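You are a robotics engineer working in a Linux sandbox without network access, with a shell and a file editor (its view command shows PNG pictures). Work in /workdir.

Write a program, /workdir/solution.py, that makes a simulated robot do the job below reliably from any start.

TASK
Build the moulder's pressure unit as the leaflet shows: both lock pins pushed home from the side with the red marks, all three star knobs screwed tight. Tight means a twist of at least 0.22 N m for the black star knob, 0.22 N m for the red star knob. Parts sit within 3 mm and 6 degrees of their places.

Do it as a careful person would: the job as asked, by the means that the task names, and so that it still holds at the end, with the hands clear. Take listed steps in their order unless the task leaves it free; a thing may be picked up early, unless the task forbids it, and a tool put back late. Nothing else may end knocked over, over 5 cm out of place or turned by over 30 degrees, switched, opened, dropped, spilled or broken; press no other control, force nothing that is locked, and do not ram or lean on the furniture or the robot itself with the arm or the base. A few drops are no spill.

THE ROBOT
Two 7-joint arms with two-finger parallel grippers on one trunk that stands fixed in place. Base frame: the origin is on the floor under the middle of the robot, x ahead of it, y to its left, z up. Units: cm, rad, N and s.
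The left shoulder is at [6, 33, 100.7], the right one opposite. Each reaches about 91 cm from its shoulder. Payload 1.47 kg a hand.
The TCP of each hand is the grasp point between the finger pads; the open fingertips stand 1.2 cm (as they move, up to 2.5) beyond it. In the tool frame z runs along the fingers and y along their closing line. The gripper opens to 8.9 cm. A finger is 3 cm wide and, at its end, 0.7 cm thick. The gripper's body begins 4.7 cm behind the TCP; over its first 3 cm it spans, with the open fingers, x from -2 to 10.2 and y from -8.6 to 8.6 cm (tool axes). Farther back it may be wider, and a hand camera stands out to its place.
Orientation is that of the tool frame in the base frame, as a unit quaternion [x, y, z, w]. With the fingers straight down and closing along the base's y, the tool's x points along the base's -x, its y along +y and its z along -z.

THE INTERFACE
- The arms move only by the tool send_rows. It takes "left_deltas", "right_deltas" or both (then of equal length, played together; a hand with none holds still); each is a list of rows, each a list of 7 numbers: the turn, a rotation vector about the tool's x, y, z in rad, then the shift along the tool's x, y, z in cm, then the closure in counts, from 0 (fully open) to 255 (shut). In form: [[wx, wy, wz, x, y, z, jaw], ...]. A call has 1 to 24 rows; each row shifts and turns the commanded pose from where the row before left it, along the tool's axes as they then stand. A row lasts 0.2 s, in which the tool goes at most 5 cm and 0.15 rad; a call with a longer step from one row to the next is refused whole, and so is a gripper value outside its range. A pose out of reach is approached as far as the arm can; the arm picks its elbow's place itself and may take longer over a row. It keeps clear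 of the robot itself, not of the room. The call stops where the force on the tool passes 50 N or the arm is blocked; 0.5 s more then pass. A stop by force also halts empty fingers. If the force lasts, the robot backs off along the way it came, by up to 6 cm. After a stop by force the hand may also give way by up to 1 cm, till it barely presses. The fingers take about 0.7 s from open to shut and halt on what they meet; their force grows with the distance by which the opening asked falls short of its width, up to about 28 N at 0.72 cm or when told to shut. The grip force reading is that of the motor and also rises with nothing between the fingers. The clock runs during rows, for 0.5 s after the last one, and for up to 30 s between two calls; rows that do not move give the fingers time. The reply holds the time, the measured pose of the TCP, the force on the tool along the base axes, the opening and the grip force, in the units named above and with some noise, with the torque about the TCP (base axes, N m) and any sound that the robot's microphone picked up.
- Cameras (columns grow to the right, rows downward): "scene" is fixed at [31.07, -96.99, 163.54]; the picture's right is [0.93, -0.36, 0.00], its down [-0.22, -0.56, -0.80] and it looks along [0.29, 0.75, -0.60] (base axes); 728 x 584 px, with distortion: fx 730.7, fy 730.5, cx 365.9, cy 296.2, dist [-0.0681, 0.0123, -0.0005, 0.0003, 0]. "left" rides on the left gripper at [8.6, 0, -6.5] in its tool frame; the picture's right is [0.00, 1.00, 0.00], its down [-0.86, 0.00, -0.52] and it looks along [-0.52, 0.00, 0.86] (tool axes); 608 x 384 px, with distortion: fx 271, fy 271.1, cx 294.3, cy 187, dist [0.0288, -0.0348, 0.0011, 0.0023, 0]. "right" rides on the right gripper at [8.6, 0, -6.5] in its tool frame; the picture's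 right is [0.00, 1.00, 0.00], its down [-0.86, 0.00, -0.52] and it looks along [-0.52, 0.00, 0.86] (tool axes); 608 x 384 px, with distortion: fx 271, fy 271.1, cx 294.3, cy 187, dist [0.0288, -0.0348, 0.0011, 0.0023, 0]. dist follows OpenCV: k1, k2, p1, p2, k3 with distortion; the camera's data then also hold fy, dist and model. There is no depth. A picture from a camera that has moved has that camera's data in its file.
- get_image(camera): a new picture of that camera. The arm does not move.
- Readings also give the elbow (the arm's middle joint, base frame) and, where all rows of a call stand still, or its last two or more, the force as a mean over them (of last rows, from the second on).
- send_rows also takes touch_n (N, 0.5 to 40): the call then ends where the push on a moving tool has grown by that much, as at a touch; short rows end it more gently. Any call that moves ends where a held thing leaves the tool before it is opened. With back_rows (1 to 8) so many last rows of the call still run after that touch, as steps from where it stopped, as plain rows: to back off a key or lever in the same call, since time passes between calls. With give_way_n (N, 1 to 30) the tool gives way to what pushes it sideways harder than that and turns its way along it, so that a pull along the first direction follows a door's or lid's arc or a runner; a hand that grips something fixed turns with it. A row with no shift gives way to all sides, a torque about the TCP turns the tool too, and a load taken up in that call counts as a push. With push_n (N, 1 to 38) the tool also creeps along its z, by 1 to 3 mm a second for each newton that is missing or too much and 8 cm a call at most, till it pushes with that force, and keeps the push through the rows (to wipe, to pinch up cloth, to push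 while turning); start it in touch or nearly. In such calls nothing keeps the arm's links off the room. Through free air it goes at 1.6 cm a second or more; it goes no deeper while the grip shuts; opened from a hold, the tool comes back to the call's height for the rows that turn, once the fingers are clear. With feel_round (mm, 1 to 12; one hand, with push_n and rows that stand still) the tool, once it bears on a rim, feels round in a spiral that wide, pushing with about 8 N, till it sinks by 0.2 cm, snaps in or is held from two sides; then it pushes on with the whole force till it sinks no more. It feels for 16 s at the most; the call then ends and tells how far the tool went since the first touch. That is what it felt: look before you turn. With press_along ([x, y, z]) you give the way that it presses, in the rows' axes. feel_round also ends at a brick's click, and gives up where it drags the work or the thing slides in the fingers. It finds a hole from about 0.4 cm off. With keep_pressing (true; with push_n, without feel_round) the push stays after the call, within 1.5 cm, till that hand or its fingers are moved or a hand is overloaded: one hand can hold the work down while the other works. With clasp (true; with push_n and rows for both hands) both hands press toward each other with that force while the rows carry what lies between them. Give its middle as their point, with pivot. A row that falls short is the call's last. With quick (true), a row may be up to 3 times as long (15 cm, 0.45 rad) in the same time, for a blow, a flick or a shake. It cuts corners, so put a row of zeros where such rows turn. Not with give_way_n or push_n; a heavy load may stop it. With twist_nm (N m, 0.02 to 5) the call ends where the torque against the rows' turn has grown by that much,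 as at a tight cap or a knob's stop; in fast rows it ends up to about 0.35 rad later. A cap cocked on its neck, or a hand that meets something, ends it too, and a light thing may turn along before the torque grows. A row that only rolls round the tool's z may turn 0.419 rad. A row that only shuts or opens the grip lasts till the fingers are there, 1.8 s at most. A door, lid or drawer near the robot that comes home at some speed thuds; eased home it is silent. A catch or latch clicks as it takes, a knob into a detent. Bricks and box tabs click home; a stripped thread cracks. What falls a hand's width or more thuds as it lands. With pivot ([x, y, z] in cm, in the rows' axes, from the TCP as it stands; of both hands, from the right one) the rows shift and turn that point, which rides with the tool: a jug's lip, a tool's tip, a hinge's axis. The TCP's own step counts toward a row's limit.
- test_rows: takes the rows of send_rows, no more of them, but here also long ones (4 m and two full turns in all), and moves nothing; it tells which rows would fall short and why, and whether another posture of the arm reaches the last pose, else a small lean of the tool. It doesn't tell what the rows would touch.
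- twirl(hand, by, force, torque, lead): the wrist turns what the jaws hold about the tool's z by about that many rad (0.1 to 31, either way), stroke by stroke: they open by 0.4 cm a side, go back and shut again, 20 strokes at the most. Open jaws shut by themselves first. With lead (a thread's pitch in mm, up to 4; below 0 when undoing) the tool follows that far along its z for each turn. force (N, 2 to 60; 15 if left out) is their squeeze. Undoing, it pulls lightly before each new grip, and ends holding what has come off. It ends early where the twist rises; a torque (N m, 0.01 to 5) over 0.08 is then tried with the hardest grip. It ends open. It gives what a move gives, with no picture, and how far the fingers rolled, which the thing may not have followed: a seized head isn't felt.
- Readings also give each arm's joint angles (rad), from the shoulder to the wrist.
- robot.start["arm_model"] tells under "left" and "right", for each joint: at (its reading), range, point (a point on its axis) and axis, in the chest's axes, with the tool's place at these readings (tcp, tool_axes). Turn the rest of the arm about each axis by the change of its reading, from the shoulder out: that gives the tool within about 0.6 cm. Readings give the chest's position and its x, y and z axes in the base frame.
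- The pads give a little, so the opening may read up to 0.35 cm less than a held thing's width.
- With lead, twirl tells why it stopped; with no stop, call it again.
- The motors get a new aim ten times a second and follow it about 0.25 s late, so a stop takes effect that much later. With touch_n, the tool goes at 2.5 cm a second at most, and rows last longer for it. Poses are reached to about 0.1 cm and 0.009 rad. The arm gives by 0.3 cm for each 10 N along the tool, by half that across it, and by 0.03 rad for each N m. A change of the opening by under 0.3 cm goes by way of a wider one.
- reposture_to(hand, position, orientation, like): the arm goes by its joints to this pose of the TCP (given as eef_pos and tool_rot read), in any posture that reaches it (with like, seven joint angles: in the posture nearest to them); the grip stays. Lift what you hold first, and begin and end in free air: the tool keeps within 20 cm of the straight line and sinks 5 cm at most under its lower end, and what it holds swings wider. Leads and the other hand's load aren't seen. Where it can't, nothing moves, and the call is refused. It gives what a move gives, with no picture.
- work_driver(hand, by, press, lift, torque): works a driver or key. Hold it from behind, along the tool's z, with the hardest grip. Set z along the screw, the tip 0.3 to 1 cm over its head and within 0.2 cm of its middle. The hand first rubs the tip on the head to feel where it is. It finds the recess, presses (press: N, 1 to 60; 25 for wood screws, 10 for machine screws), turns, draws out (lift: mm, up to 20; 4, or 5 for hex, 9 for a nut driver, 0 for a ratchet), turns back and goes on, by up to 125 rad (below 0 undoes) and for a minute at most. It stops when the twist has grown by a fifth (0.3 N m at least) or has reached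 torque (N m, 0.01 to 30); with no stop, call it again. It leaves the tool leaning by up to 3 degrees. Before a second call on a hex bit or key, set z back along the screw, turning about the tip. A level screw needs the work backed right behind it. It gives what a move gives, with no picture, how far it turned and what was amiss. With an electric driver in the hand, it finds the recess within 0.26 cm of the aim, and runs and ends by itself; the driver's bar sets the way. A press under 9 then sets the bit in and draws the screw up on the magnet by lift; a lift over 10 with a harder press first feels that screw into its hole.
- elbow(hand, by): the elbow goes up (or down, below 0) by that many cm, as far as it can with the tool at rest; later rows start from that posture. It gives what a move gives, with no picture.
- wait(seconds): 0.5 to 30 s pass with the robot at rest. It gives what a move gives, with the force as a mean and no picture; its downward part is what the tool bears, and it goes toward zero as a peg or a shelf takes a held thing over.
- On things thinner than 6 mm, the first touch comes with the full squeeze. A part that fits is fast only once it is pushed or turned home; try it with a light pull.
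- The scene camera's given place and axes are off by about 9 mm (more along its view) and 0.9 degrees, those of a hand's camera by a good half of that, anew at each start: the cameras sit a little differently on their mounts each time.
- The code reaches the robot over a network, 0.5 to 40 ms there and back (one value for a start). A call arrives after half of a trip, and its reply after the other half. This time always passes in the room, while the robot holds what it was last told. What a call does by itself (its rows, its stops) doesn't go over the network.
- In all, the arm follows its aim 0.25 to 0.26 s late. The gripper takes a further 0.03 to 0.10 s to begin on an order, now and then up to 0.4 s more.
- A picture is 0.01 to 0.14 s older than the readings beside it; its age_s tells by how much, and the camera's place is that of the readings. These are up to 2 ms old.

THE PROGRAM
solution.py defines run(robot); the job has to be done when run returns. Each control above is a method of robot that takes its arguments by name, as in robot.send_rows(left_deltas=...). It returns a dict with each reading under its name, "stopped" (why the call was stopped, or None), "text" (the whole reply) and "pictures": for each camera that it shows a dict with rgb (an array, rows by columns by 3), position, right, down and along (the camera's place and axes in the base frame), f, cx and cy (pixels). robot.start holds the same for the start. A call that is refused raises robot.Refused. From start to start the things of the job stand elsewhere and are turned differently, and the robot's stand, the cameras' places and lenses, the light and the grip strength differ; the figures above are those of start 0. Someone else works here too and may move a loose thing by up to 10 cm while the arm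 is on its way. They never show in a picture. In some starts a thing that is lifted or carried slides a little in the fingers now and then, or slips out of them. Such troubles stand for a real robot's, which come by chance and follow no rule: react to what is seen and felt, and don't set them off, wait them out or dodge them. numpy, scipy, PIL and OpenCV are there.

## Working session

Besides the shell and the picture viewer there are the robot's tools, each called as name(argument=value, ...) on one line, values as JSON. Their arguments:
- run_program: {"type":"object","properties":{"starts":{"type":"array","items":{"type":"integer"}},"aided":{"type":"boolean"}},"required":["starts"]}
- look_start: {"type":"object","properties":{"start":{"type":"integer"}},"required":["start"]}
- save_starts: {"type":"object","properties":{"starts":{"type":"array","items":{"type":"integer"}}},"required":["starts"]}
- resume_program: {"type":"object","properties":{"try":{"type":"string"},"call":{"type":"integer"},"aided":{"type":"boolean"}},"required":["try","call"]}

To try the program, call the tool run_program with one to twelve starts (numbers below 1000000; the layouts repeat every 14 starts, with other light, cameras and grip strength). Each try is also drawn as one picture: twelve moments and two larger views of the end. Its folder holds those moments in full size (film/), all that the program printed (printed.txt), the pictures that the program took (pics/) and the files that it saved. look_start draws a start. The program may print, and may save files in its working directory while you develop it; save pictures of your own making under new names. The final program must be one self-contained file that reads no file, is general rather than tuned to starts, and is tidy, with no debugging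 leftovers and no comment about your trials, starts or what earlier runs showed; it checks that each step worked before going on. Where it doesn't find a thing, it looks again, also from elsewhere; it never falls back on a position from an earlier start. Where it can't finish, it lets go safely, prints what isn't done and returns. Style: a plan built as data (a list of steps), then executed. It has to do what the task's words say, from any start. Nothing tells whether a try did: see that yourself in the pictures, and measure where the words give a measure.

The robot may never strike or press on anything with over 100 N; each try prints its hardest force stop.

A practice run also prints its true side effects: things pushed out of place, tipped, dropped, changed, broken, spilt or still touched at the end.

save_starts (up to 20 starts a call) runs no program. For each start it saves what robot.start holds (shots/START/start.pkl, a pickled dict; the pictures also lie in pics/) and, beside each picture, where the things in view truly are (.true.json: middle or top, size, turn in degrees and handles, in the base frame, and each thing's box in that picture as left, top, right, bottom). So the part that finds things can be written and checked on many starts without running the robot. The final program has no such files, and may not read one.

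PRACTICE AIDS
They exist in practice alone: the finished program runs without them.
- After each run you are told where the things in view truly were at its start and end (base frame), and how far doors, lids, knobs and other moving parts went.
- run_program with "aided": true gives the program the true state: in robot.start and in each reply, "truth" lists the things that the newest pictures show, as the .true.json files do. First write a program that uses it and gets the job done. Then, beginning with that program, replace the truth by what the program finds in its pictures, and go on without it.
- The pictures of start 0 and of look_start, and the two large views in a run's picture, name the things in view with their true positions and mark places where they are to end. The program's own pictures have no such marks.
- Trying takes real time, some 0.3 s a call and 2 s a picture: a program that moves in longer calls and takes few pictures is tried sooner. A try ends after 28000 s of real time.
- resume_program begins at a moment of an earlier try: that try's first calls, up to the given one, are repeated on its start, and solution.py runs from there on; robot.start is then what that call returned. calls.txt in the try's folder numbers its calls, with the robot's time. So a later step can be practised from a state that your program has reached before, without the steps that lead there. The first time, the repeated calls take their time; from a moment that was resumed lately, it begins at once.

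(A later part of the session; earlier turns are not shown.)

```bash
cd /workdir; cat src/a_geom.py src/b_shape.py src/c_parts.py
```

```text
import copy
import functools
import itertools
import operator
from dataclasses import dataclass, field

import cv2
import numpy as np
from scipy import ndimage
from scipy.spatial import KDTree
from scipy.spatial.transform import Rotation

# ---------------------------------------------------------------- geometry

X, Y, Z = np.eye(3)


def unit(v):
    v = np.asarray(v, float)
    return v / np.maximum(np.linalg.norm(v, axis=-1, keepdims=True), 1e-12)


def pose(position=(0, 0, 0), rotation=None):
    T = np.eye(4)
    T[:3, 3] = position
    if rotation is not None:
        T[:3, :3] = rotation
    return T


def shift(x=0.0, y=0.0, z=0.0):
    return pose((x, y, z))


def rotation(vector):
    return Rotation.from_rotvec(vector).as_matrix()


def turn(axis, degrees):
    return pose(rotation=rotation(unit(axis) * np.radians(degrees)))


def rotation_vector(R):
    return Rotation.from_matrix(R).as_rotvec()


def inverse(T):
    out = np.zeros_like(T)
    out[..., :3, :3] = np.swapaxes(T[..., :3, :3], -1, -2)
    out[..., :3, 3] = -np.einsum("...ij,...j->...i", out[..., :3, :3], T[..., :3, 3])
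    out[..., 3, 3] = 1
    return out


def apply(T, points):
    return np.asarray(points, float) @ T[:3, :3].T + T[:3, 3]


def apply_each(poses, points):
    return points @ poses[:, :3, :3].transpose(0, 2, 1) + poses[:, None, :3, 3]


def moved(T, offset):
    return pose(offset) @ T


def nudge(step):
    """The pose of a small step: a rotation vector, then a shift."""
    return pose(step[3:], rotation(step[:3]))


def step_of(T):
    return np.r_[rotation_vector(T[:3, :3]), T[:3, 3]]


def frame(position, z, y):
    """The pose with the given z axis whose y axis is nearest to y."""
    z = unit(z)
    x = unit(np.cross(y, z))
    return pose(position, np.column_stack([x, np.cross(z, x), z]))


def angle_between(a, b):
    return np.degrees(np.arccos(np.clip(np.sum(unit(a) * unit(b), axis=-1), -1, 1)))


def heading(degrees):
    return np.array([np.cos(np.radians(degrees)), np.sin(np.radians(degrees)), 0.0])


def yaw_of(T):
    return np.degrees(np.arctan2(T[1, 0], T[0, 0]))


def gap(A, B):
    """Distance (cm) and angle (degrees) between two poses."""
    step = step_of(inverse(A) @ B)
    return np.linalg.norm(step[3:]), np.degrees(np.linalg.norm(step[:3]))


def blend(A, B, share):
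    R = A[:3, :3] @ rotation(share * rotation_vector(A[:3, :3].T @ B[:3, :3]))
    return pose(A[:3, 3] + share * (B[:3, 3] - A[:3, 3]), R)


def skew(v):
    return np.cross(np.eye(3), v)


# ---------------------------------------------------------------- shapes


class Shape:
    """A rigid thing made of boxes and upright cylinders, with the edges that a picture shows of it."""

    def __init__(self, spacing=0.4):
        self.spacing = spacing
        self.centres, self.halves = np.zeros((0, 3)), np.zeros((0, 3))
        self.round = np.zeros(0, bool)
        self.colours, self.brush = [], None
        self.edge_points, self.edge_ways = np.zeros((0, 3)), np.zeros((0, 3))
        self.edge_trust = np.zeros(0)
        self.barrels = []

    def count(self, length):
        return max(2, int(length / self.spacing + 0.513))

    def paint(self, colour):
        self.brush = colour
        return self

    def solid(self, size, z0, z1, at=(0, 0), is_round=False):
        self.centres = np.vstack([self.centres, [*at, (z0 + z1) / 2]])
        self.halves = np.vstack([self.halves, [size[0] / 2, size[1] / 2, (z1 - z0) / 2]])
        self.round = np.append(self.round, is_round)
        self.colours.append(self.brush)
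        self.low, self.high = (self.centres - self.halves).min(0), (self.centres + self.halves).max(0)
        self.middle, self.radius = (self.low + self.high) / 2, np.linalg.norm(self.high - self.low) / 2
        return self

    def edge(self, points, ways, trust):
        if trust:
            self.edge_points = np.vstack([self.edge_points, points])
            self.edge_ways = np.vstack([self.edge_ways, np.broadcast_to(unit(ways), points.shape)])
            self.edge_trust = np.r_[self.edge_trust, np.full(len(points), trust)]
        return self

    def line(self, a, b, trust=1.0):
        a, b = np.array(a, float), np.array(b, float)
        n = self.count(np.linalg.norm(b - a))
        return self.edge(a + np.outer((np.arange(n) + 1) / (n + 1), b - a), b - a, trust)

    def outline(self, size, z, at=(0, 0), trust=1.0):
        corners = np.array([[1, 1], [-1, 1], [-1, -1], [1, -1]]) * np.array(size) / 2 + at
        for a, b in zip(corners, np.roll(corners, 1, axis=0)):
            self.line([*a, z], [*b, z], trust)
        return self

    def ring(self, diameter, z, at=(0, 0), trust=1.0, lobes=0, depth=0.0):
        n = max(16, self.count(np.pi * diameter)) if not lobes else 8 * lobes

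        def point(a):
            radius = diameter / 2 - depth * (1 - np.cos(lobes * a)) / 2
            return np.column_stack([at[0] + radius * np.cos(a), at[1] + radius * np.sin(a), np.full(n, z)])

        angles = np.arange(n) * 2 * np.pi / n
        return self.edge(point(angles), point(angles + 0.01) - point(angles - 0.01), trust)

    def box(self, size, z0, z1, at=(0, 0), trust=(0.5, 1.0, 1.0)):
        """trust: how clearly its lower, upright and upper edges show."""
        self.solid(size, z0, z1, at)
        self.outline(size, z0, at, trust[0]).outline(size, z1, at, trust[2])
        for signs in itertools.product((-0.5, 0.5), repeat=2):
            corner = np.array(at) + np.array(signs) * size
            self.line([*corner, z0], [*corner, z1], trust[1])
        return self

    def cylinder(self, diameter, z0, z1, at=(0, 0), trust=(0.5, 1.0, 1.0)):
        self.solid((diameter, diameter), z0, z1, at, True)
        self.ring(diameter, z0, at, trust[0]).ring(diameter, z1, at, trust[2])
        if trust[1]:
            self.barrels.append((np.array(at, float), diameter / 2, z0, z1, trust[1]))
        return self

    def edges_from(self, eye):
        """Points, ways and trust of all edges, with the outlines of round solids as seen from eye."""
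        points, ways, trust = [self.edge_points], [self.edge_ways], [self.edge_trust]
        for at, radius, z0, z1, weight in self.barrels:
            offset = eye[:2] - at
            distance = np.linalg.norm(offset)
            if distance > 1.05 * radius:
                n = self.count(z1 - z0)
                heights = z0 + (z1 - z0) * (np.arange(n) + 1) / (n + 1)
                for side in (-1, 1):
                    a = np.arctan2(offset[1], offset[0]) + side * np.arccos(radius / distance)
                    points.append(np.column_stack([np.tile(at + radius * np.array([np.cos(a), np.sin(a)]), (n, 1)), heights]))
                    ways.append(np.tile(Z, (n, 1)))
                    trust.append(np.full(n, weight))
        return np.vstack(points), np.vstack(ways), np.concatenate(trust)

    def entry(self, eye, targets, grow=0.0):
        """For each solid and each ray from eye (0) to a target (1): where the ray enters, or infinity."""
        ray = (targets - eye)[None]
        ray = np.where(np.abs(ray) < 1e-9, 1e-9, ray)
        start = (eye - self.centres)[:, None]
        half = np.maximum(self.halves + grow, 1e-3)[:, None]
        a, b = (-half - start) / ray, (half - start) / ray
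        near, far = np.minimum(a, b).max(-1), np.maximum(a, b).min(-1)
        if self.round.any():
            flat, base = ray[..., :2], start[self.round][..., :2]
            aa, bb = (flat ** 2).sum(-1), (flat * base).sum(-1)
            square = bb ** 2 - aa * ((base ** 2).sum(-1) - half[self.round][..., 0] ** 2)
            root = np.sqrt(np.maximum(square, 0))
            near[self.round] = np.where(square > 0, np.maximum(near[self.round], (-bb - root) / aa), np.inf)
            far[self.round] = np.minimum(far[self.round], (root - bb) / aa)
        return np.where((near < far) & (near > 0), near, np.inf)

    def hides(self, eye, targets, grow=0.0):
        return (self.entry(eye, targets, grow) < 1).any(0)

    def distance(self, points):
        """Signed distance of points (..., 3) from the shape."""
        nearest = np.full(points.shape[:-1], np.inf)
        for centre, half, is_round in zip(self.centres, self.halves, self.round):
            d = np.abs(points - centre)
            if is_round:
                d = np.stack([np.hypot(d[..., 0], d[..., 1]) - half[0], d[..., 2] - half[2]], -1)
            else:
                d = d - half
            nearest = np.minimum(nearest, np.sqrt((np.maximum(d, 0) ** 2).sum(-1)) + np.minimum(d.max(-1), 0))
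        return nearest

    def skin(self, spacing):
        """Points all over the shape's surface."""
        found = []
        for centre, half, is_round in zip(self.centres, self.halves, self.round):
            grid = np.stack(np.meshgrid(*[np.linspace(-1, 1, int(2 * h / spacing) + 2) for h in half]), -1).reshape(-1, 3)
            grid = grid[np.abs(grid).max(1) == 1]
            if is_round:
                grid[:, :2] = unit(grid[:, :2]) * np.abs(grid[:, :2]).max(1, keepdims=True)
            found.append(centre + grid * half)
        found = np.vstack(found)
        return found[self.distance(found) > -0.02]

# ---------------------------------------------------------------- the parts (cm, origin under their middle)

TABLE_TOP, BOARD_TOP = 74.0, 75.0
SEATED = 0.28
BED_TOP, SOCKET_TOP, SOCKET_FACE, SOCKET_X, PIN_HEIGHT = 1.3, 4.0, 1.75, 10.0, 2.65
DOWEL_X, DOWEL_Y, DOWEL_TOP = 5.95, 4.5, 2.8
SHOULDER, UPRIGHT_TOP = 7.5, 10.5
PLATE_HEIGHT, BOSS_TOP, PLATE_TOP = 2.9, 3.55, 8.4
PIN_HEAD, PIN_LENGTH = 1.23, 5.4
SLEEVE_LENGTH, BAR_THICKNESS, WASHER_THICKNESS = 2.28, 1.0, 0.5
KNOB_HUB, KNOB_TOP, KNOB_LEAD_IN, KNOB_THREAD, PITCH = 1.35, 2.6, 0.75, 0.75, 0.125
UPRIGHT_STANDS, PIN_CRADLES, WASHER_PEGS = ((19, -10), (25.5, -10)), ((31.5, -8), (36.5, -8)), ((20, 11), (26.5, 11))


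def board_shape():
    s = Shape(1.5).paint("blue").box((80, 33), -1, 0, trust=(0, 0, 1))
    for spot in UPRIGHT_STANDS:
        s.solid((3.0, 3.8), 0, 1.0, spot)
    for spot in PIN_CRADLES:
        s.solid((1.3, 3.0), 0, 1.2, spot)
    for spot in WASHER_PEGS:
        s.solid((1.6, 1.6), 0, 0.7, spot, True).solid((0.6, 0.6), 0, 1.3, spot, True)
    for x in (-6.0, 6.0):
        s.solid((0.8, 4.0), 0, 1.0, (x, 12))
    return s


def pad_shape():
    return Shape(0.5).paint("beige").box((9.97, 15.05), 0, 1.48, trust=(0, 0, 1.5))


def bed_shape():
    s = pad_shape().paint("grey").solid((24, 14.97), 0, BED_TOP)
    for side in (-1, 1):
        corners = [(5 * side, -7.485), (12 * side, -7.485), (12 * side, 7.485), (5 * side, 7.485)]
        for a, b in zip(corners, corners[1:]):
            s.line((*a, BED_TOP), (*b, BED_TOP), 0.4)
        s.paint("red").box((3.42, 1.79), 1.0, 1.34, (9.52 * side, -6.14), (0, 0, 1.5))
        s.paint(None).box((2.69, 2 * SOCKET_FACE), BED_TOP, SOCKET_TOP, (SOCKET_X * side, 0), (0.3, 0.5, 0.5))
        for y in (-DOWEL_Y, DOWEL_Y):
            s.cylinder(0.68, BED_TOP, DOWEL_TOP, (DOWEL_X * side, y), (0, 0.5, 0))
    return s


def upright_shape():
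    s = Shape().paint("slate").box((1.8, 2.6), 0, SHOULDER, trust=(0.3, 1, 1))
    return s.paint("steel").cylinder(0.8, SHOULDER, UPRIGHT_TOP, trust=(0, 0.7, 0.3))


def pin_shape():
    s = Shape(0.25).paint("orange").cylinder(1.4, 0, PIN_HEAD, trust=(1, 1, 1))
    return s.paint("steel").cylinder(0.56, PIN_HEAD, PIN_LENGTH - 0.1, trust=(0, 0.7, 0.3))


def guide_shape():
    s = Shape().paint("green").box((1.6, 13), 0, 2.18)
    for y, z in itertools.product((-DOWEL_Y, DOWEL_Y), (0, 2.18)):
        s.ring(0.82, z, (0, y))
    return s


def plate_shape():
    s = Shape().paint("white").box((13.6, 11), 0.66, 1.75, trust=(1, 1, 1)).box((10.3, 11), 0, 0.66, trust=(0.5, 0.5, 0))
    s.paint(None).cylinder(4.5, 1.7, 1.84, trust=(0, 0, 1)).cylinder(2.37, 1.75, BOSS_TOP, trust=(0, 0.7, 0.5))
    return s.cylinder(0.75, BOSS_TOP, PLATE_TOP, trust=(0, 0.7, 0.3))


def sleeve_shape():
    s = Shape(0.25).paint("brass").cylinder(1.8, 0, SLEEVE_LENGTH, trust=(0.8, 1, 0.8))
    return s.ring(0.84, 0, trust=0.5).ring(0.84, SLEEVE_LENGTH, trust=0.5)


def bar_shape():
    s = Shape(0.5).paint("silver").box((24, 3.23), 0, BAR_THICKNESS)
    for x, z in itertools.product((-SOCKET_X, 0, SOCKET_X), (0, BAR_THICKNESS)):
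        s.ring(0.88, z, (x, 0))
    return s


def washer_shape():
    return Shape(0.25).paint("white").cylinder(2.6, 0, WASHER_THICKNESS).ring(0.87, 0).ring(0.87, WASHER_THICKNESS)


def knob_shape(colour):
    s = Shape(0.25).paint(colour).solid((3.4, 3.4), KNOB_HUB, KNOB_TOP, is_round=True)
    for lobe in range(7):
        s.cylinder(0.9, KNOB_HUB, KNOB_TOP, 1.69 * heading(lobe * 360 / 7)[:2], (0, 0.5, 0))
    s.ring(4.3, KNOB_TOP, lobes=7, depth=0.42).ring(4.3, KNOB_HUB, trust=0.6, lobes=7, depth=0.42)
    s.cylinder(2.0, 0, KNOB_HUB, trust=(0.7, 0.7, 0)).ring(1.3, 0, trust=1.5)
    return s.paint("steel").cylinder(1.6, KNOB_TOP - 0.1, 2.75, trust=(0, 0, 1.5))


@dataclass(eq=False)
class Kind:
    """A kind of thing.

    rests: the ways it can lie, the handiest first, as (tilt, lift above the ground, yaws till it looks alike).
    alike: the turns after which it serves the same. holders: its poses in the board's holders.
    spins: turns about its axis to try when its edges are matched. leans: how it may be set down on an edge.
    """
    name: str
    shape: Shape
    count: int
    rests: list
    alike: np.ndarray
    holders: tuple = ()
    spins: tuple = (0,)
    leans: tuple = (0,)

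    def __post_init__(self):
        self.colour = self.shape.colours[0]
        self.skin = self.shape.skin(0.6 if self.shape.radius < 20 else 4.0)
        self.round = len(self.alike) > 4

    def nearest_like(self, T, other):
        """Of the poses that serve as well as T, the one nearest to the other."""
        poses = T @ self.alike
        best = poses[np.einsum("nij,ij->n", poses[:, :3, :3], other[:3, :3]).argmax()]
        return frame(best[:3, 3], best[:3, 2], other[:3, 1]) if self.round else best

    def misfit(self, T, other):
        """How far apart (cm, degrees) two poses of it are in effect."""
        middle = pose(self.shape.middle * Z)
        return gap(self.nearest_like(T, other) @ middle, other @ middle)

    def lying(self, rest):
        """Its pose at rest on the ground, over the origin."""
        tilt, lift, _ = rest
        return moved(tilt, -apply(tilt, self.shape.centres[0]) * [1, 1, 0] + (lift - apply(tilt, self.skin)[:, 2].min()) * Z)


def turns(count):
    return np.array([turn(Z, 360 * k / count) for k in range(count)])


FLAT, OVER = np.eye(4), turn(Y, 180)
KNOB_RESTS = [(FLAT, 0, 1), (turn(Y, 51), 0.15, 360), (turn(Y, 90), 0, 360), (OVER, 0, 1)]
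BOARD = Kind("board", board_shape(), 1, [(FLAT, 0, 180)], turns(1))
PAD = Kind("pad", pad_shape(), 1, [(FLAT, 0, 180)], turns(2))
BED = Kind("bed", bed_shape(), 1, [(FLAT, 0, 360)], turns(1))
UPRIGHT = Kind("upright", upright_shape(), 2, [(FLAT, 0, 180), (turn(Y, 90), 0, 360), (turn(X, 90), 0, 360)], turns(2),
               tuple(shift(*spot) for spot in UPRIGHT_STANDS))
PIN = Kind("lock pin", pin_shape(), 2, [(turn(Y, 96), 0, 360), (FLAT, 0, 1)], turns(24),
           tuple(shift(x, y - 3.27, 1.3) @ turn(X, -90) for x, y in PIN_CRADLES))
GUIDE = Kind("side guide", guide_shape(), 2, [(FLAT, 0, 180), (turn(Y, 90), 0, 180)], turns(2))
PLATE = Kind("pressure plate", plate_shape(), 1, [(FLAT, 0, 180)], turns(2))
SLEEVE = Kind("gap sleeve", sleeve_shape(), 1, [(FLAT, 0, 1), (turn(Y, 90), 0, 180)],
              np.vstack([turns(24), turns(24) @ shift(z=SLEEVE_LENGTH) @ OVER]))
BAR = Kind("bridge bar", bar_shape(), 1, [(FLAT, 0, 180)], turns(2), (shift(0, 12, 1.0),), leans=(0, 14, -14))
WASHER = Kind("washer", washer_shape(), 2, [(FLAT, 0, 1)], turns(24), tuple(shift(*spot, 0.7) for spot in WASHER_PEGS))
BLACK_KNOB = Kind("black star knob", knob_shape("black"), 2, KNOB_RESTS, turns(24), spins=(0, 17, 34))
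RED_KNOB = Kind("red star knob", knob_shape("red"), 1, KNOB_RESTS, turns(24), spins=(0, 17, 34))
PARTS = (PLATE, BAR, GUIDE, UPRIGHT, PIN, RED_KNOB, BLACK_KNOB, WASHER, SLEEVE)


@dataclass(eq=False)
class Seat:
    """A place for a kind of part on a host. It goes in by depth along a way, and is let go so far short of home,
    leaning so many degrees about its x."""
    kind: Kind
    host: Kind
    home: np.ndarray
    depth: float
    short: float = 0.0
    way: np.ndarray = field(default_factory=lambda: -Z)
    lean: float = 0.0

    @property
    def let_go(self):
        rise = self.kind.shape.high[1] * abs(np.sin(np.radians(self.lean)))
        return moved(self.home @ turn(X, self.lean), -(self.short + rise) * self.way)

    @property
    def stays(self):
        """How far out the part stays when it is let go: it drops home unless the way is level."""
        return 0.0 if self.way[2] else self.short

    def drawn_out(self, out):
        return moved(self.home, -out * self.way)

    def standing_out(self, T):
        """How far a part at pose T on the host stands out of the seat; None if it is not in line with it."""
        out = (self.home - self.kind.nearest_like(T, self.home))[:3, 3] @ self.way
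        distance, angle = self.kind.misfit(T, self.drawn_out(out))
        return out if distance < SEATED and angle < max(5, 15 / self.kind.shape.radius) else None
```

```bash
cd /workdir; cat src/d_arm.py
```

```text
# ---------------------------------------------------------------- arms

FULL_OPENING = 8.9
SHUT = 255


class Trouble(Exception):
    """A step did not go as meant."""


def tip_reach(opening):
    """How far the fingertips stand beyond the TCP."""
    return np.sqrt(5.5 ** 2 - (np.minimum(opening, FULL_OPENING) / 2 - 0.9) ** 2) - 3.0


def jaw_for(opening):
    return float(np.interp(opening, [0, 0.57, 1.18, 2.61, 4.67, 6.78, FULL_OPENING], [SHUT, 240, 220, 180, 120, 60, 0]))


def finger_shape(opening):
    """The fingers and their links, in the tool's frame."""
    s, tip, half = Shape(), tip_reach(opening), opening / 2
    knee_y, knee_z = np.interp(opening, [0, FULL_OPENING], [6.1, 8.7]), np.interp(opening, [0, FULL_OPENING], [-4.9, -7.8])
    spans = [(3.0, half, half + 0.75, tip), (3.0, half, half + 1.6, tip - 1.7)]
    for share in (0.33, 0.66, 1.0):
        spans.append((3.6, half, half + 1.6 + share * (knee_y - half - 1.6), tip - 3.6 + share * (knee_z - tip + 4.6)))
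    for (width, inner, outer, end), side in itertools.product(spans, (-1, 1)):
        s.solid((width, outer - inner), end - 3.5, end, (0, side * (inner + outer) / 2))
    return s


def housing_shape():
    """The gripper's body with its camera, and the wrist, in the tool's frame."""
    s = Shape().solid((4.0, 10.2), -7.7, -4.7).solid((7.4, 10.2), -11, -7.7).solid((2.3, 3.8), -13.6, -9.4, (-4.55, 0))
    s.solid((3.9, 6.0), -10, -4.7, (8.45, 0)).solid((4.0, 3.0), -13, -8.5, (5.5, 0))
    return s.solid((9, 9), -24, -11, is_round=True).solid((13, 13), -36, -24, is_round=True)


def leaning(position, towards, tilt):
    """A tool pose with the camera towards a heading and the fingers leaning that way from straight down."""
    a = np.radians(tilt)
    return frame(position, np.sin(a) * heading(towards) - np.cos(a) * Z, heading(towards - 90))


class Link:
    """The robot together with its latest readings."""

    def __init__(self, robot):
        self.robot = robot
        self.readings = dict(robot.start)

    def call(self, control, **arguments):
        try:
            reply = getattr(self.robot, control)(**arguments)
        except self.robot.Refused as refusal:
            raise Trouble(f"{control} was refused: {refusal}") from refusal
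        self.readings.update(reply)
        return reply


class Arm:
    def __init__(self, link, side):
        self.link, self.side = link, side
        self.sign = 1 if side == "left" else -1
        model, chest = link.readings["arm_model"][side], np.array(link.readings["chest position"])
        self.zero = np.array(model["at"])
        self.low, self.high = (np.array(model["range"]) + [0.12, -0.12]).T
        self.low[3] = 0.55
        self.points, self.axes = np.array(model["point"]) + chest, unit(model["axis"])
        self.home = pose(np.array(model["tcp"]) + chest, Rotation.from_matrix(np.array(model["tool_axes"]).T).as_matrix())
        self.shoulder = self.points[0]
        self.span = np.linalg.norm(self.forward(self.low)[1][0, 5] - self.shoulder)
        wrist = apply(inverse(self.home), self.points[5])
        self.wrist_aside, self.wrist_back = np.hypot(*wrist[:2]), -wrist[2]
        self.aim = self.tool
        self.jaw = jaw_for(self.opening)
        self.camera = Body(None, CAMERA, self)
        self.board_colours = []
        self.held, self.held_width = None, 0.0
        self.rest = leaning((42, 44 * self.sign, 104), 0, 10)

    def reading(self, name):
        return np.array(self.link.readings[f"{self.side}_{name}"], float)

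    @property
    def tool(self):
        return pose(self.reading("eef_pos"), Rotation.from_quat(self.reading("tool_rot")).as_matrix())

    @property
    def opening(self):
        return float(self.reading("opening"))

    @property
    def joints(self):
        return self.reading("joint angles")

    def pose_in(self, view=None):
        return view.tool if view is not None and view.arm is self else self.tool

    def bearing(self, position):
        return np.degrees(np.arctan2(position[1] - self.shoulder[1], position[0] - self.shoulder[0]))

    def spare_reach(self, tools):
        """How much farther the arm could stretch at each tool pose."""
        x, y, z = np.einsum("nij,ni->jn", tools[:, :3, :3], self.shoulder - tools[:, :3, 3])
        return self.span - np.hypot(np.hypot(x, y) - self.wrist_aside, z + self.wrist_back)

    def forward(self, joints):
        """Tool poses, and the points and axes of the joints, for rows of joint angles."""
        change = np.atleast_2d(joints) - self.zero
        T = np.tile(np.eye(4), (len(change), 1, 1))
        points, axes = np.empty((2, len(change), 7, 3))
        for j, (point, axis) in enumerate(zip(self.points, self.axes)):
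            points[:, j], axes[:, j] = T[:, :3, :3] @ point + T[:, :3, 3], T[:, :3, :3] @ axis
            K, angle = skew(axis), change[:, j, None, None]
            T[:, :3, :3] = T[:, :3, :3] @ (np.eye(3) + np.sin(angle) * K + (1 - np.cos(angle)) * K @ K)
            T[:, :3, 3] = points[:, j] - T[:, :3, :3] @ point
        return T @ self.home, points, axes

    def elbow_up(self, tools):
        """Rough joint angles for tool poses."""
        wrist = tools[:, :3, 3] - 12 * tools[:, :3, 2] - self.shoulder
        joints = np.tile([0, 0.4, 0, 1.4, 0, 1.3, 0], (len(tools), 1))
        joints[:, 0] = np.arctan2(wrist[:, 1], wrist[:, 0]) * self.axes[0, 2]
        T, _, axes = self.forward(joints)
        swing = unit(np.cross(tools[:, :3, 2], T[:, :3, 2])) * np.radians(angle_between(tools[:, :3, 2], T[:, :3, 2]))[:, None]
        wanted = Rotation.from_rotvec(swing).apply(tools[:, :3, 0])
        joints[:, 6] = np.arctan2((np.cross(T[:, :3, 0], wanted) * axes[:, 6]).sum(1), (T[:, :3, 0] * wanted).sum(1))
        return joints

    def solve(self, tools, like=None):
        """Joint angles for tool poses, like the given ones or with the elbow up; and whether each pose is reached."""
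        tools = np.reshape(tools, (-1, 4, 4))
        joints = self.elbow_up(tools) if like is None else np.tile(like, (len(tools), 1))
        miss, busy = np.zeros(len(tools)), np.arange(len(tools))
        for _ in range(30):
            joints = np.clip(joints, self.low, self.high)
            T, points, axes = self.forward(joints[busy])
            error = np.hstack([20 * rotation_vector(tools[busy, :3, :3] @ T[:, :3, :3].transpose(0, 2, 1)),
                               tools[busy, :3, 3] - T[:, :3, 3]])
            J = np.concatenate([20 * axes, np.cross(axes, T[:, None, :3, 3] - points)], 2)
            urge = (J @ error[..., None])[..., 0]
            J[((joints[busy] <= self.low) & (urge < 0)) | ((joints[busy] >= self.high) & (urge > 0))] = 0
            step = (J @ np.linalg.solve(J.transpose(0, 2, 1) @ J + 3 * np.eye(6), error[..., None]))[..., 0]
            joints[busy] += step / np.maximum(1, np.abs(step).max(1, keepdims=True) / 0.4)
            miss[busy] = np.linalg.norm(error, axis=1)
            busy = busy[miss[busy] > 0.02]
            if not len(busy):
                break
        return np.clip(joints, self.low, self.high), miss < 0.05

    def send(self, steps, **options):
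        """Play rows made of these steps; returns why the robot stopped early, or None."""
        for first in range(0, len(steps), 24):
            batch = steps[first:first + 24]
            reply = self.link.call("send_rows", **{f"{self.side}_deltas": [[*map(float, step), self.jaw] for step in batch]}, **options)
            for step in batch:
                self.aim = self.aim @ nudge(step)
            if reply["stopped"] or gap(self.aim, self.tool)[0] > 1.5:
                self.aim = self.tool
                return reply["stopped"] or "the hand fell short"
        return None

    def follow(self, *targets, pace=3.0, **options):
        """Go along straight lines through the targets, by pace cm a row."""
        steps, here = [], self.aim
        for target in targets:
            distance, angle = gap(here, target)
            count = int(max(1, np.ceil(distance / pace), np.ceil(angle / 7.5)))
            way = [blend(here, target, k / count) for k in range(count + 1)]
            steps += [step_of(inverse(a) @ b) for a, b in zip(way, way[1:])]
            here = target
        return self.send(steps, **options)

    def move(self, *targets, **options):
        stopped = self.follow(*targets, **options)
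        if stopped:
            raise Trouble(f"the {self.side} hand was stopped: {stopped}")

    def creep(self, *targets, pace=0.5, touch=6.0):
        """Go gently through the targets, making up for the joints' lag; returns whether the hand met something."""
        lag = self.aim @ inverse(self.tool)
        return self.follow(*[lag @ target for target in targets], pace=pace, touch_n=touch) is not None

    def roll(self, angle, pace, advance=0.0, **options):
        """Turn about the tool's z and advance along it; returns why the robot stopped early, or None."""
        count = int(np.ceil(abs(angle) / pace))
        return self.send([np.array([0, 0, angle, 0, 0, advance]) / count] * count, **options)

    def roll_back(self, target):
        """Go to a pose that differs from the present one by less than a turn backward about the tool's z."""
        angle = (np.radians(yaw_of(inverse(self.aim) @ target)) - 0.3) % (2 * np.pi) - 2 * np.pi + 0.3
        self.roll(angle, 0.4)
        self.move(target)

    def twist(self):
        """The torque about the vertical on the hand at rest."""
        self.link.call("wait", seconds=0.5)
        return self.reading("moment")[2]

    def swing(self, target, joints):
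        """Go by the joints to the target, in the given posture; by rows along the same path if that is refused."""
        try:
            reply = self.link.call("reposture_to", hand=self.side, position=target[:3, 3].tolist(), like=joints.tolist(),
                                   orientation=Rotation.from_matrix(target[:3, :3]).as_quat().tolist())
        except Trouble:
            return self.move(*self.forward(np.linspace(self.joints, joints, 13)[1:-1])[0], target)
        self.aim = self.tool if reply["stopped"] else target
        if reply["stopped"] or gap(self.tool, target)[0] > 1.5:
            raise Trouble(f"the {self.side} arm did not get through: {reply['stopped']}")

    def set_opening(self, opening):
        if self.jaw != jaw_for(opening):
            self.jaw = jaw_for(opening)
            self.send([np.zeros(6)])

    def look(self):
        self.link.call("wait", seconds=0.5)
        return View(self.link.call("get_image", camera=self.side)["pictures"][self.side], self)
```

```bash
cd /workdir; cat src/e_vision.py
```

```text
# ---------------------------------------------------------------- seeing

CAMERA = frame((8.6, 0, -6.46), (-0.516, 0, 0.8565), (-1, 0, 0))

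# Bounds of log(red / green), log(blue / green) and log(brightness), with the board scaled to BOARD_RGB.
BOARD_RGB = np.array([73.0, 100.0, 135.0])
COLOURS = {
    "blue": [(-0.36, -0.23), (0.24, 0.34), (4.0, 5.0)],
    "wood": [(0.12, 0.26), (-0.42, -0.2), (4.1, 5.2)],
    "beige": [(-0.01, 0.06), (-0.11, -0.06), (5.0, 5.4)],
    "grey": [(-0.08, 0.0), (0.01, 0.08), (4.4, 4.95)],
    "white": [(-0.05, 0.03), (-0.03, 0.03), (5.2, 6.0)],
    "silver": [(-0.13, -0.01), (0.03, 0.16), (4.75, 5.5)],
    "slate": [(-0.2, 0.03), (-0.03, 0.2), (3.9, 5.5)],
    "steel": [(-0.08, 0.06), (-0.08, 0.07), (4.2, 6.0)],
    "black": [(-0.12, 0.08), (-0.06, 0.14), (2.0, 4.45)],
    "green": [(-1.5, -0.35), (-0.8, -0.15), (3.0, 5.2)],
    "red": [(0.5, 2.0), (-0.25, 0.2), (3.4, 5.1)],
    "orange": [(0.38, 0.7), (-1.6, -0.42), (3.9, 5.1)],
    "brass": [(-0.15, 0.38), (-2.0, -0.47), (3.0, 5.4)],
}


class Body:
    """A thing with a pose, in the room or on the body or hand that carries it."""

    def __init__(self, kind, local, parent=None):
        self.kind, self.local, self.parent = kind, local, parent

    def pose_in(self, view=None):
        return self.local if self.parent is None else self.parent.pose_in(view) @ self.local

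    def rides_on(self, other):
        return self is other or isinstance(self.parent, Body) and self.parent.rides_on(other)

    def attach(self, parent):
        place = self.pose_in()
        self.parent, self.local = parent, place if parent is None else inverse(parent.pose_in()) @ place

    def slack(self, degrees, cm, about=None):
        """How far the pose may be off: turns about and shifts along the axes of a frame (else the room's)."""
        place = self.pose_in()
        T = inverse(place) @ (pose(place[:3, 3]) if about is None else about)
        R = T[:3, :3]
        return np.block([[R, np.zeros((3, 3))], [skew(T[:3, 3]) @ R, R]]) * np.r_[np.radians(degrees), cm]


def joined(*slacks):
    return np.linalg.cholesky(sum(slack @ slack.T for slack in slacks) + 1e-12 * np.eye(6))


def passing(shape, T, eye, ways):
    """The rays from eye that come near a shape at pose T."""
    offset = apply(T, shape.middle) - eye
    return np.flatnonzero(offset @ offset - (ways @ offset) ** 2 < (shape.radius + 0.2) ** 2)


class View:
    """A picture from a hand's camera, with the lens's distortion taken out."""

    def __init__(self, picture, arm):
        self.arm = arm
        axes = Rotation.from_matrix(np.column_stack([picture["right"], picture["down"], picture["along"]])).as_matrix()
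        self.tool = pose(arm.tool[:3, 3], axes @ CAMERA[:3, :3].T)
        self.focal = np.array([picture["f"], picture.get("fy", picture["f"])])
        self.centre = np.array([picture["cx"], picture["cy"]])
        self.size = np.array(picture["rgb"].shape[1::-1])
        matrix = np.vstack([np.column_stack([np.diag(self.focal), self.centre]), Z])
        maps = cv2.initUndistortRectifyMap(matrix, np.array(picture.get("dist", np.zeros(5)), float), None, matrix,
                                           tuple(map(int, self.size)), cv2.CV_32FC1)
        smooth = cv2.GaussianBlur(picture["rgb"].astype(np.float32), (0, 0), 0.6)
        self.image = np.maximum(cv2.remap(smooth, *maps, cv2.INTER_LANCZOS4, borderMode=cv2.BORDER_REPLICATE), 0)
        self.images = [self.image]
        self.fingers = finger_shape(arm.opening)
        self.maps = {}
        coarse = self.image[::4, ::4].reshape(-1, 3)
        bluish = coarse[(coarse[:, 2] > 1.3 * coarse[:, 0]) & (coarse[:, 2] > 1.12 * coarse[:, 1]) & (coarse[:, 2] > 60)]
        if len(bluish) > 0.08 * len(coarse):
            arm.board_colours.append(np.median(bluish, axis=0))

    @property
    def camera(self):
        return self.arm.camera.pose_in(self)

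    def against(self, other):
        """This view with only those edges that the other shows at the same pixels: the edges of what is in the hand."""
        view = copy.copy(self)
        view.images = [self.image, other.image]
        return view

    def project(self, points, border=0):
        """Pixels and depths of points (n, 3) in the room, and which of them lie in the picture."""
        back = inverse(self.camera)
        seen = back[:3, :3] @ points.T + back[:3, 3:]
        column, row = pixels = seen[:2] / np.maximum(seen[2], 0.1) * self.focal[:, None] + self.centre[:, None]
        inside = (np.minimum(column, row) >= border) & (column <= self.size[0] - 1 - border) & (row <= self.size[1] - 1 - border)
        return pixels.T, seen[2], inside & (seen[2] > 2)

    def likeness(self, colour):
        """For each pixel, from 0 to 1: how well it has the colour."""
        if not self.maps:
            gain = BOARD_RGB / np.median(self.arm.board_colours or [BOARD_RGB], axis=0)
            red, green, blue = cv2.split(np.log(self.image * gain.astype(np.float32) + 8))
            self.maps[None] = red - green, blue - green, (red + green + blue) / 3
        if colour not in self.maps:
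            self.maps[colour] = np.exp(-sum(((np.clip(value, *bounds) - value) / soft) ** 2 for value, bounds, soft
                                            in zip(self.maps[None], COLOURS[colour], (0.04, 0.04, 0.15))))
        return self.maps[colour]

    def meet(self, targets, bodies, own=None):
        """Where the ray to each target (1) first meets the fingers or the bodies, or infinity."""
        eye = self.camera[:3, 3]
        first, ways = np.full(len(targets), np.inf), unit(targets - eye)
        things = [(self.fingers, self.tool, 0.1)] + [(b.kind.shape, b.pose_in(self), -0.03 if b is own else 0.06) for b in bodies]
        for shape, T, grow in things:
            near = passing(shape, T, eye, ways)
            if len(near):
                back = inverse(T)
                first[near] = np.minimum(first[near], shape.entry(apply(back, eye), apply(back, targets[near]), grow).min(0))
        return first

    def depths(self, bodies):
        """For every fourth pixel: the depth of the fingers or the bodies."""
        grid = np.stack(np.meshgrid(*[np.arange(1.5, n + 1.5, 4) for n in self.size]), -1)
        flat = (grid.reshape(-1, 2) - self.centre) / self.focal
        return self.meet(apply(self.camera, np.column_stack([flat, np.ones(len(flat))])), bodies).reshape(grid.shape[:2])

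    def edges(self, body, bodies):
        """The body's edges that show: points in the room, pixels, normals in the picture, trust, and the
        change of each edge's place (pixels along its normal) with a shift of its point."""
        T, camera = body.pose_in(self), self.camera
        points, ways, trust = body.kind.shape.edges_from(apply(inverse(T), camera[:3, 3]))
        points, ways = apply(T, points), ways @ T[:3, :3].T
        pixels, depth, keep = self.project(points, 5)
        keep[keep] = self.meet(points[keep], {body, *bodies}, body) > 1
        pixels, depth = pixels[keep], depth[keep]
        flow = (camera[:3, :2] * self.focal - camera[:3, 2:3] * (pixels - self.centre)[:, None]) / depth[:, None, None]
        normals = unit(np.einsum("ni,nij->nj", ways[keep], flow))[:, ::-1] * [-1, 1]
        return points[keep], pixels, normals, trust[keep], np.einsum("nij,nj->ni", flow, normals)

    def stray_edges(self, bodies):
        """For each pixel: its edge's strength times the cosine and sine of twice its normal's angle; weakened where
        the bodies have an edge."""
        dx, dy = (cv2.Sobel(self.image, cv2.CV_32F, *order, scale=1 / 8) for order in ((1, 0), (0, 1)))
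        field = np.dstack([(dx * dx - dy * dy).sum(2), 2 * (dx * dy).sum(2)])
        size, weight = np.sqrt(np.linalg.norm(field, axis=2)), np.ones(field.shape[:2], np.float32)
        for body in bodies:
            _, pixels, normals, _, _ = self.edges(body, bodies)
            strokes = pixels[:, None] + 6 * body.kind.shape.spacing * normals[:, None, ::-1] * [[1, -1], [-1, 1]]
            cv2.polylines(weight, np.rint(strokes).astype(np.int32), False, 0.1, 3)
        return field * (weight / (size * (size + 12) + 1e-6))[..., None]

    def contrast(self, pixels, normals, reach):
        """The strength of edges across each normal, every half pixel out to reach on both sides."""
        steps = np.arange(-reach - 1, reach + 1.1, 0.5)
        line = pixels[:, None] + steps[:, None] * normals[:, None]
        along = (normals[:, ::-1] * [1, -1])[:, None]
        colours = np.array([[cv2.remap(image, (line + k * along).astype(np.float32), None, cv2.INTER_CUBIC, borderMode=cv2.BORDER_REPLICATE)
                             for k in (-1, 0, 1)] for image in self.images]).mean(1)
        return np.linalg.norm(colours[:, :, 2:] - colours[:, :, :-2], axis=-1).min(0)


def nearest_edges(contrast, reach):
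    """Offset (pixels) and strength of the likeliest edge in each row of contrast."""
    steps = np.arange(-reach, reach + 0.1, 0.5)
    before, here, after = contrast[:, :-2], contrast[:, 1:-1], contrast[:, 2:]
    merit = (here >= after) * (here > before) * np.sqrt(here) * np.exp(-(steps / reach) ** 2)
    pick = np.arange(len(merit)), merit.argmax(1)
    offsets = steps[pick[1]] + 0.25 * (before[pick] - after[pick]) / np.minimum(before[pick] - 2 * here[pick] + after[pick], -1e-6)
    found = merit.max(1) > 0
    return np.where(found, offsets, reach), here[pick] * found


def best_jump(J, trust, contrast, reach, state):
    """The step, tried at random, that brings the most edges onto contrast."""
    merit = ndimage.gaussian_filter1d(contrast / (contrast + 20), 1.0, axis=1)
    merit -= merit.mean(1, keepdims=True)
    merit[:, [0, -1]] = 0
    spread = np.linalg.cholesky(np.linalg.inv(np.eye(len(state)) + 8 * J.T @ J / (len(J) * reach ** 2)))
    random, best = np.random.default_rng(0), np.zeros(len(state))
    for size in (1.0, 0.7, 0.4, 0.2):
        trials = best + size * random.normal(size=(300, len(state))) @ spread.T
        trials[0] = best
        columns = np.clip(np.rint(2 * (trials @ J.T + reach) + 1).astype(int), 0, merit.shape[1] - 1)
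        best = trials[np.argmax(merit[np.arange(len(J)), columns] @ trust - 0.5 * ((trials + state) ** 2).sum(1))]
    return best


def fit(views, seen, slacks, bodies=(), jumps=(), reaches=(3, 2, 1.5, 1.5)):
    """Move the bodies (or cameras) in slacks till the edges of the seen bodies lie on those in the views."""
    expected, state = [body.local for body in slacks], np.zeros(6 * len(slacks))
    for stage, reach in enumerate((*jumps, *reaches)):
        rows, trusts, contrasts = [], [], []
        for view, body in itertools.product(views, seen):
            points, pixels, normals, trust, gradient = view.edges(body, bodies)
            if len(points) < 5:
                continue
            J = np.zeros((len(points), len(state)))
            for k, (free, slack) in enumerate(slacks.items()):
                sign = body.rides_on(free) - (free is view.arm.camera)
                if sign:
                    T = free.pose_in(view)
                    local = gradient @ T[:3, :3]
                    J[:, 6 * k:6 * k + 6] = sign * np.hstack([np.cross(apply(inverse(T), points), local), local]) @ slack
            rows.append(J)
            trusts.append(trust)
            contrasts.append(view.contrast(pixels, normals, reach))
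        if not rows:
            return
        J, trust, contrast = np.vstack(rows), np.concatenate(trusts), np.vstack(contrasts)
        if stage < len(jumps):
            state += best_jump(J, trust, contrast, reach, state)
        else:
            offsets, strength = nearest_edges(contrast, reach)
            weights = trust ** 2 * np.clip((strength - 3) / 15, 0, 1) / (1 + (offsets / (0.6 * reach)) ** 2) ** 2
            state += np.linalg.solve(J.T @ (J * weights[:, None]) + np.eye(len(state)), J.T @ (weights * offsets) - state)
        for k, (free, slack) in enumerate(slacks.items()):
            free.local = expected[k] @ nudge(slack @ state[6 * k:6 * k + 6])


def edge_support(views, seen, bodies):
    """The share of the seen bodies' edges that the views confirm, and how many edges they show."""
    confirmed = shown = 0.0
    for view, body in itertools.product(views, seen):
        _, pixels, normals, trust, _ = view.edges(body, bodies)
        if len(trust) >= 5:
            offsets, strength = nearest_edges(view.contrast(pixels, normals, 2), 2)
            confirmed += trust ** 2 @ (np.clip(strength / 12, 0, 1) * np.exp(-offsets ** 2))
            shown += trust @ trust
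    return confirmed / max(shown, 8), shown


def spread_out(points, count):
    """So many of the points, each as far as can be from those before it."""
    picked, apart = [], np.linalg.norm(points - points.mean(0), axis=1)
    for _ in range(count):
        picked.append(points[apart.argmax()])
        distance = np.linalg.norm(points - picked[-1], axis=1)
        apart = distance if len(picked) == 1 else np.minimum(apart, distance)
    return np.array(picked)


class Template:
    """What a shape shows from each of many sides: points inside it with their colours, and points on its edges."""

    def __init__(self, shape):
        random, count = np.random.default_rng(0), np.arange(120)
        heights = 1 - (count + 0.5) / 60
        self.sides = np.array([np.sqrt(1 - z ** 2) * heading(137.5 * k) + z * Z for k, z in zip(count, heights)])
        self.colours = list(dict.fromkeys(filter(None, shape.colours)))
        paints = np.array([self.colours.index(colour) if colour else -1 for colour in shape.colours])
        solids = random.choice(len(paints), 400, p=unit(np.sqrt(shape.halves.prod(1))) ** 2 / 2 + 0.5 / len(paints))
        cores = shape.centres[solids] + np.maximum(shape.halves[solids] - 0.2, 0.05) * random.uniform(-1, 1, (400, 3))
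        cores = cores[shape.distance(cores) < -np.minimum(0.15, 0.5 * shape.halves[solids].min(1))]
        rows = []
        for side in self.sides:
            eye = shape.middle + 30 * side
            paint = paints[shape.entry(eye, cores).argmin(0)]
            odds = (paint >= 0) / np.sqrt(np.bincount(paint + 1)[paint + 1])
            inner = random.choice(len(cores), 24, p=odds / odds.sum())
            points, ways, trust = shape.edges_from(eye)
            odds = np.cumsum(trust ** 2 * ~shape.hides(eye, points, -0.03))
            rim = np.searchsorted(odds, (np.arange(32) + 0.5) / 32 * odds[-1])
            rows.append((cores[inner], paint[inner], points[rim], points[rim] + 0.2 * ways[rim]))
        self.inner, self.paint, self.rim, self.beside = map(np.array, zip(*rows))


@functools.cache
def template_of(kind):
    return Template(kind.shape)


class Sights:
    """Views, with what the known bodies hide and explain in them."""

    def __init__(self, views, bodies):
        self.views, self.bodies = views, bodies
        self.depths = {view: view.depths(bodies) for view in views}
        self.stray_edges = functools.cache(lambda view: view.stray_edges(bodies))

    def find(self, view, points):
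        """Rows, columns and pixels of points (..., 3) in a view, and which of them show."""
        pixels, depth, shown = view.project(points.reshape(-1, 3))
        column, row = ((pixels.T + 0.5) * shown).astype(int)
        shown &= depth < np.minimum(self.depths[view][row // 4, column // 4] + 0.1, 45)
        return [values.reshape(points.shape[:-1] + values.shape[1:]) for values in (row, column, pixels, shown)]

    def mean(self, points, picture):
        """For each point: the mean of picture(view) over the views in which it shows."""
        total, count = np.zeros((2, len(points)))
        for view in self.views:
            row, column, _, shown = self.find(view, points)
            total += shown * picture(view)[row, column]
            count += shown
        return total / np.maximum(count, 1)

    def sides(self, kind, poses):
        """For each view: the poses that it has in sight, and from which side it sees each."""
        middles = poses[:, :3] @ np.r_[kind.shape.middle, 1]
        for view in self.views:
            near = np.flatnonzero(view.project(middles, -8 * kind.shape.radius)[2])
            towards = np.einsum("nij,ni->nj", poses[near, :3, :3], view.camera[:3, 3] - middles[near])
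            yield view, near, (towards @ template_of(kind).sides.T).argmax(1)

    def colours(self, kind, poses, most=24):
        """How well the colours agree with a thing at each of the poses, up to 1."""
        template, (total, count) = template_of(kind), np.zeros((2, len(poses)))
        for view, near, side in self.sides(kind, poses):
            row, column, _, shown = self.find(view, apply_each(poses[near], template.inner[side, :most]))
            likeness = np.array([view.likeness(colour) for colour in template.colours])
            total[near] += (shown * likeness[template.paint[side, :most], row, column]).sum(1)
            count[near] += shown.sum(1)
        return total / np.maximum(count, 0.5 * most)

    def edges(self, kind, poses, blur):
        """How well the edges that nothing known explains, blurred so much, agree with a thing at each of the poses."""
        template, (total, count) = template_of(kind), np.zeros((2, len(poses)))
        for view, near, side in self.sides(kind, poses):
            row, column, pixels, shown = self.find(view, apply_each(poses[near], template.rim[side]))
            dx, dy = np.moveaxis(view.project(apply_each(poses[near], template.beside[side]).reshape(-1, 3))[0].reshape(pixels.shape) - pixels, -1, 0)
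            field = np.hypot(1, blur) * cv2.GaussianBlur(self.stray_edges(view), (0, 0), blur)[row, column]
            along = (field[..., 0] * (dy * dy - dx * dx) - field[..., 1] * 2 * dx * dy) / (dx * dx + dy * dy + 0.05)
            total[near] += (shown * along.clip(-0.1, 0.7)).sum(1)
            count[near] += shown.sum(1)
        return np.maximum(total, 0) / (count + 16)

    def clutter(self, view):
        """For each pixel: how many unexplained edges lie round it."""
        return cv2.GaussianBlur(np.linalg.norm(cv2.GaussianBlur(self.stray_edges(view), (0, 0), 1.5), axis=2), (0, 0), 7)
```

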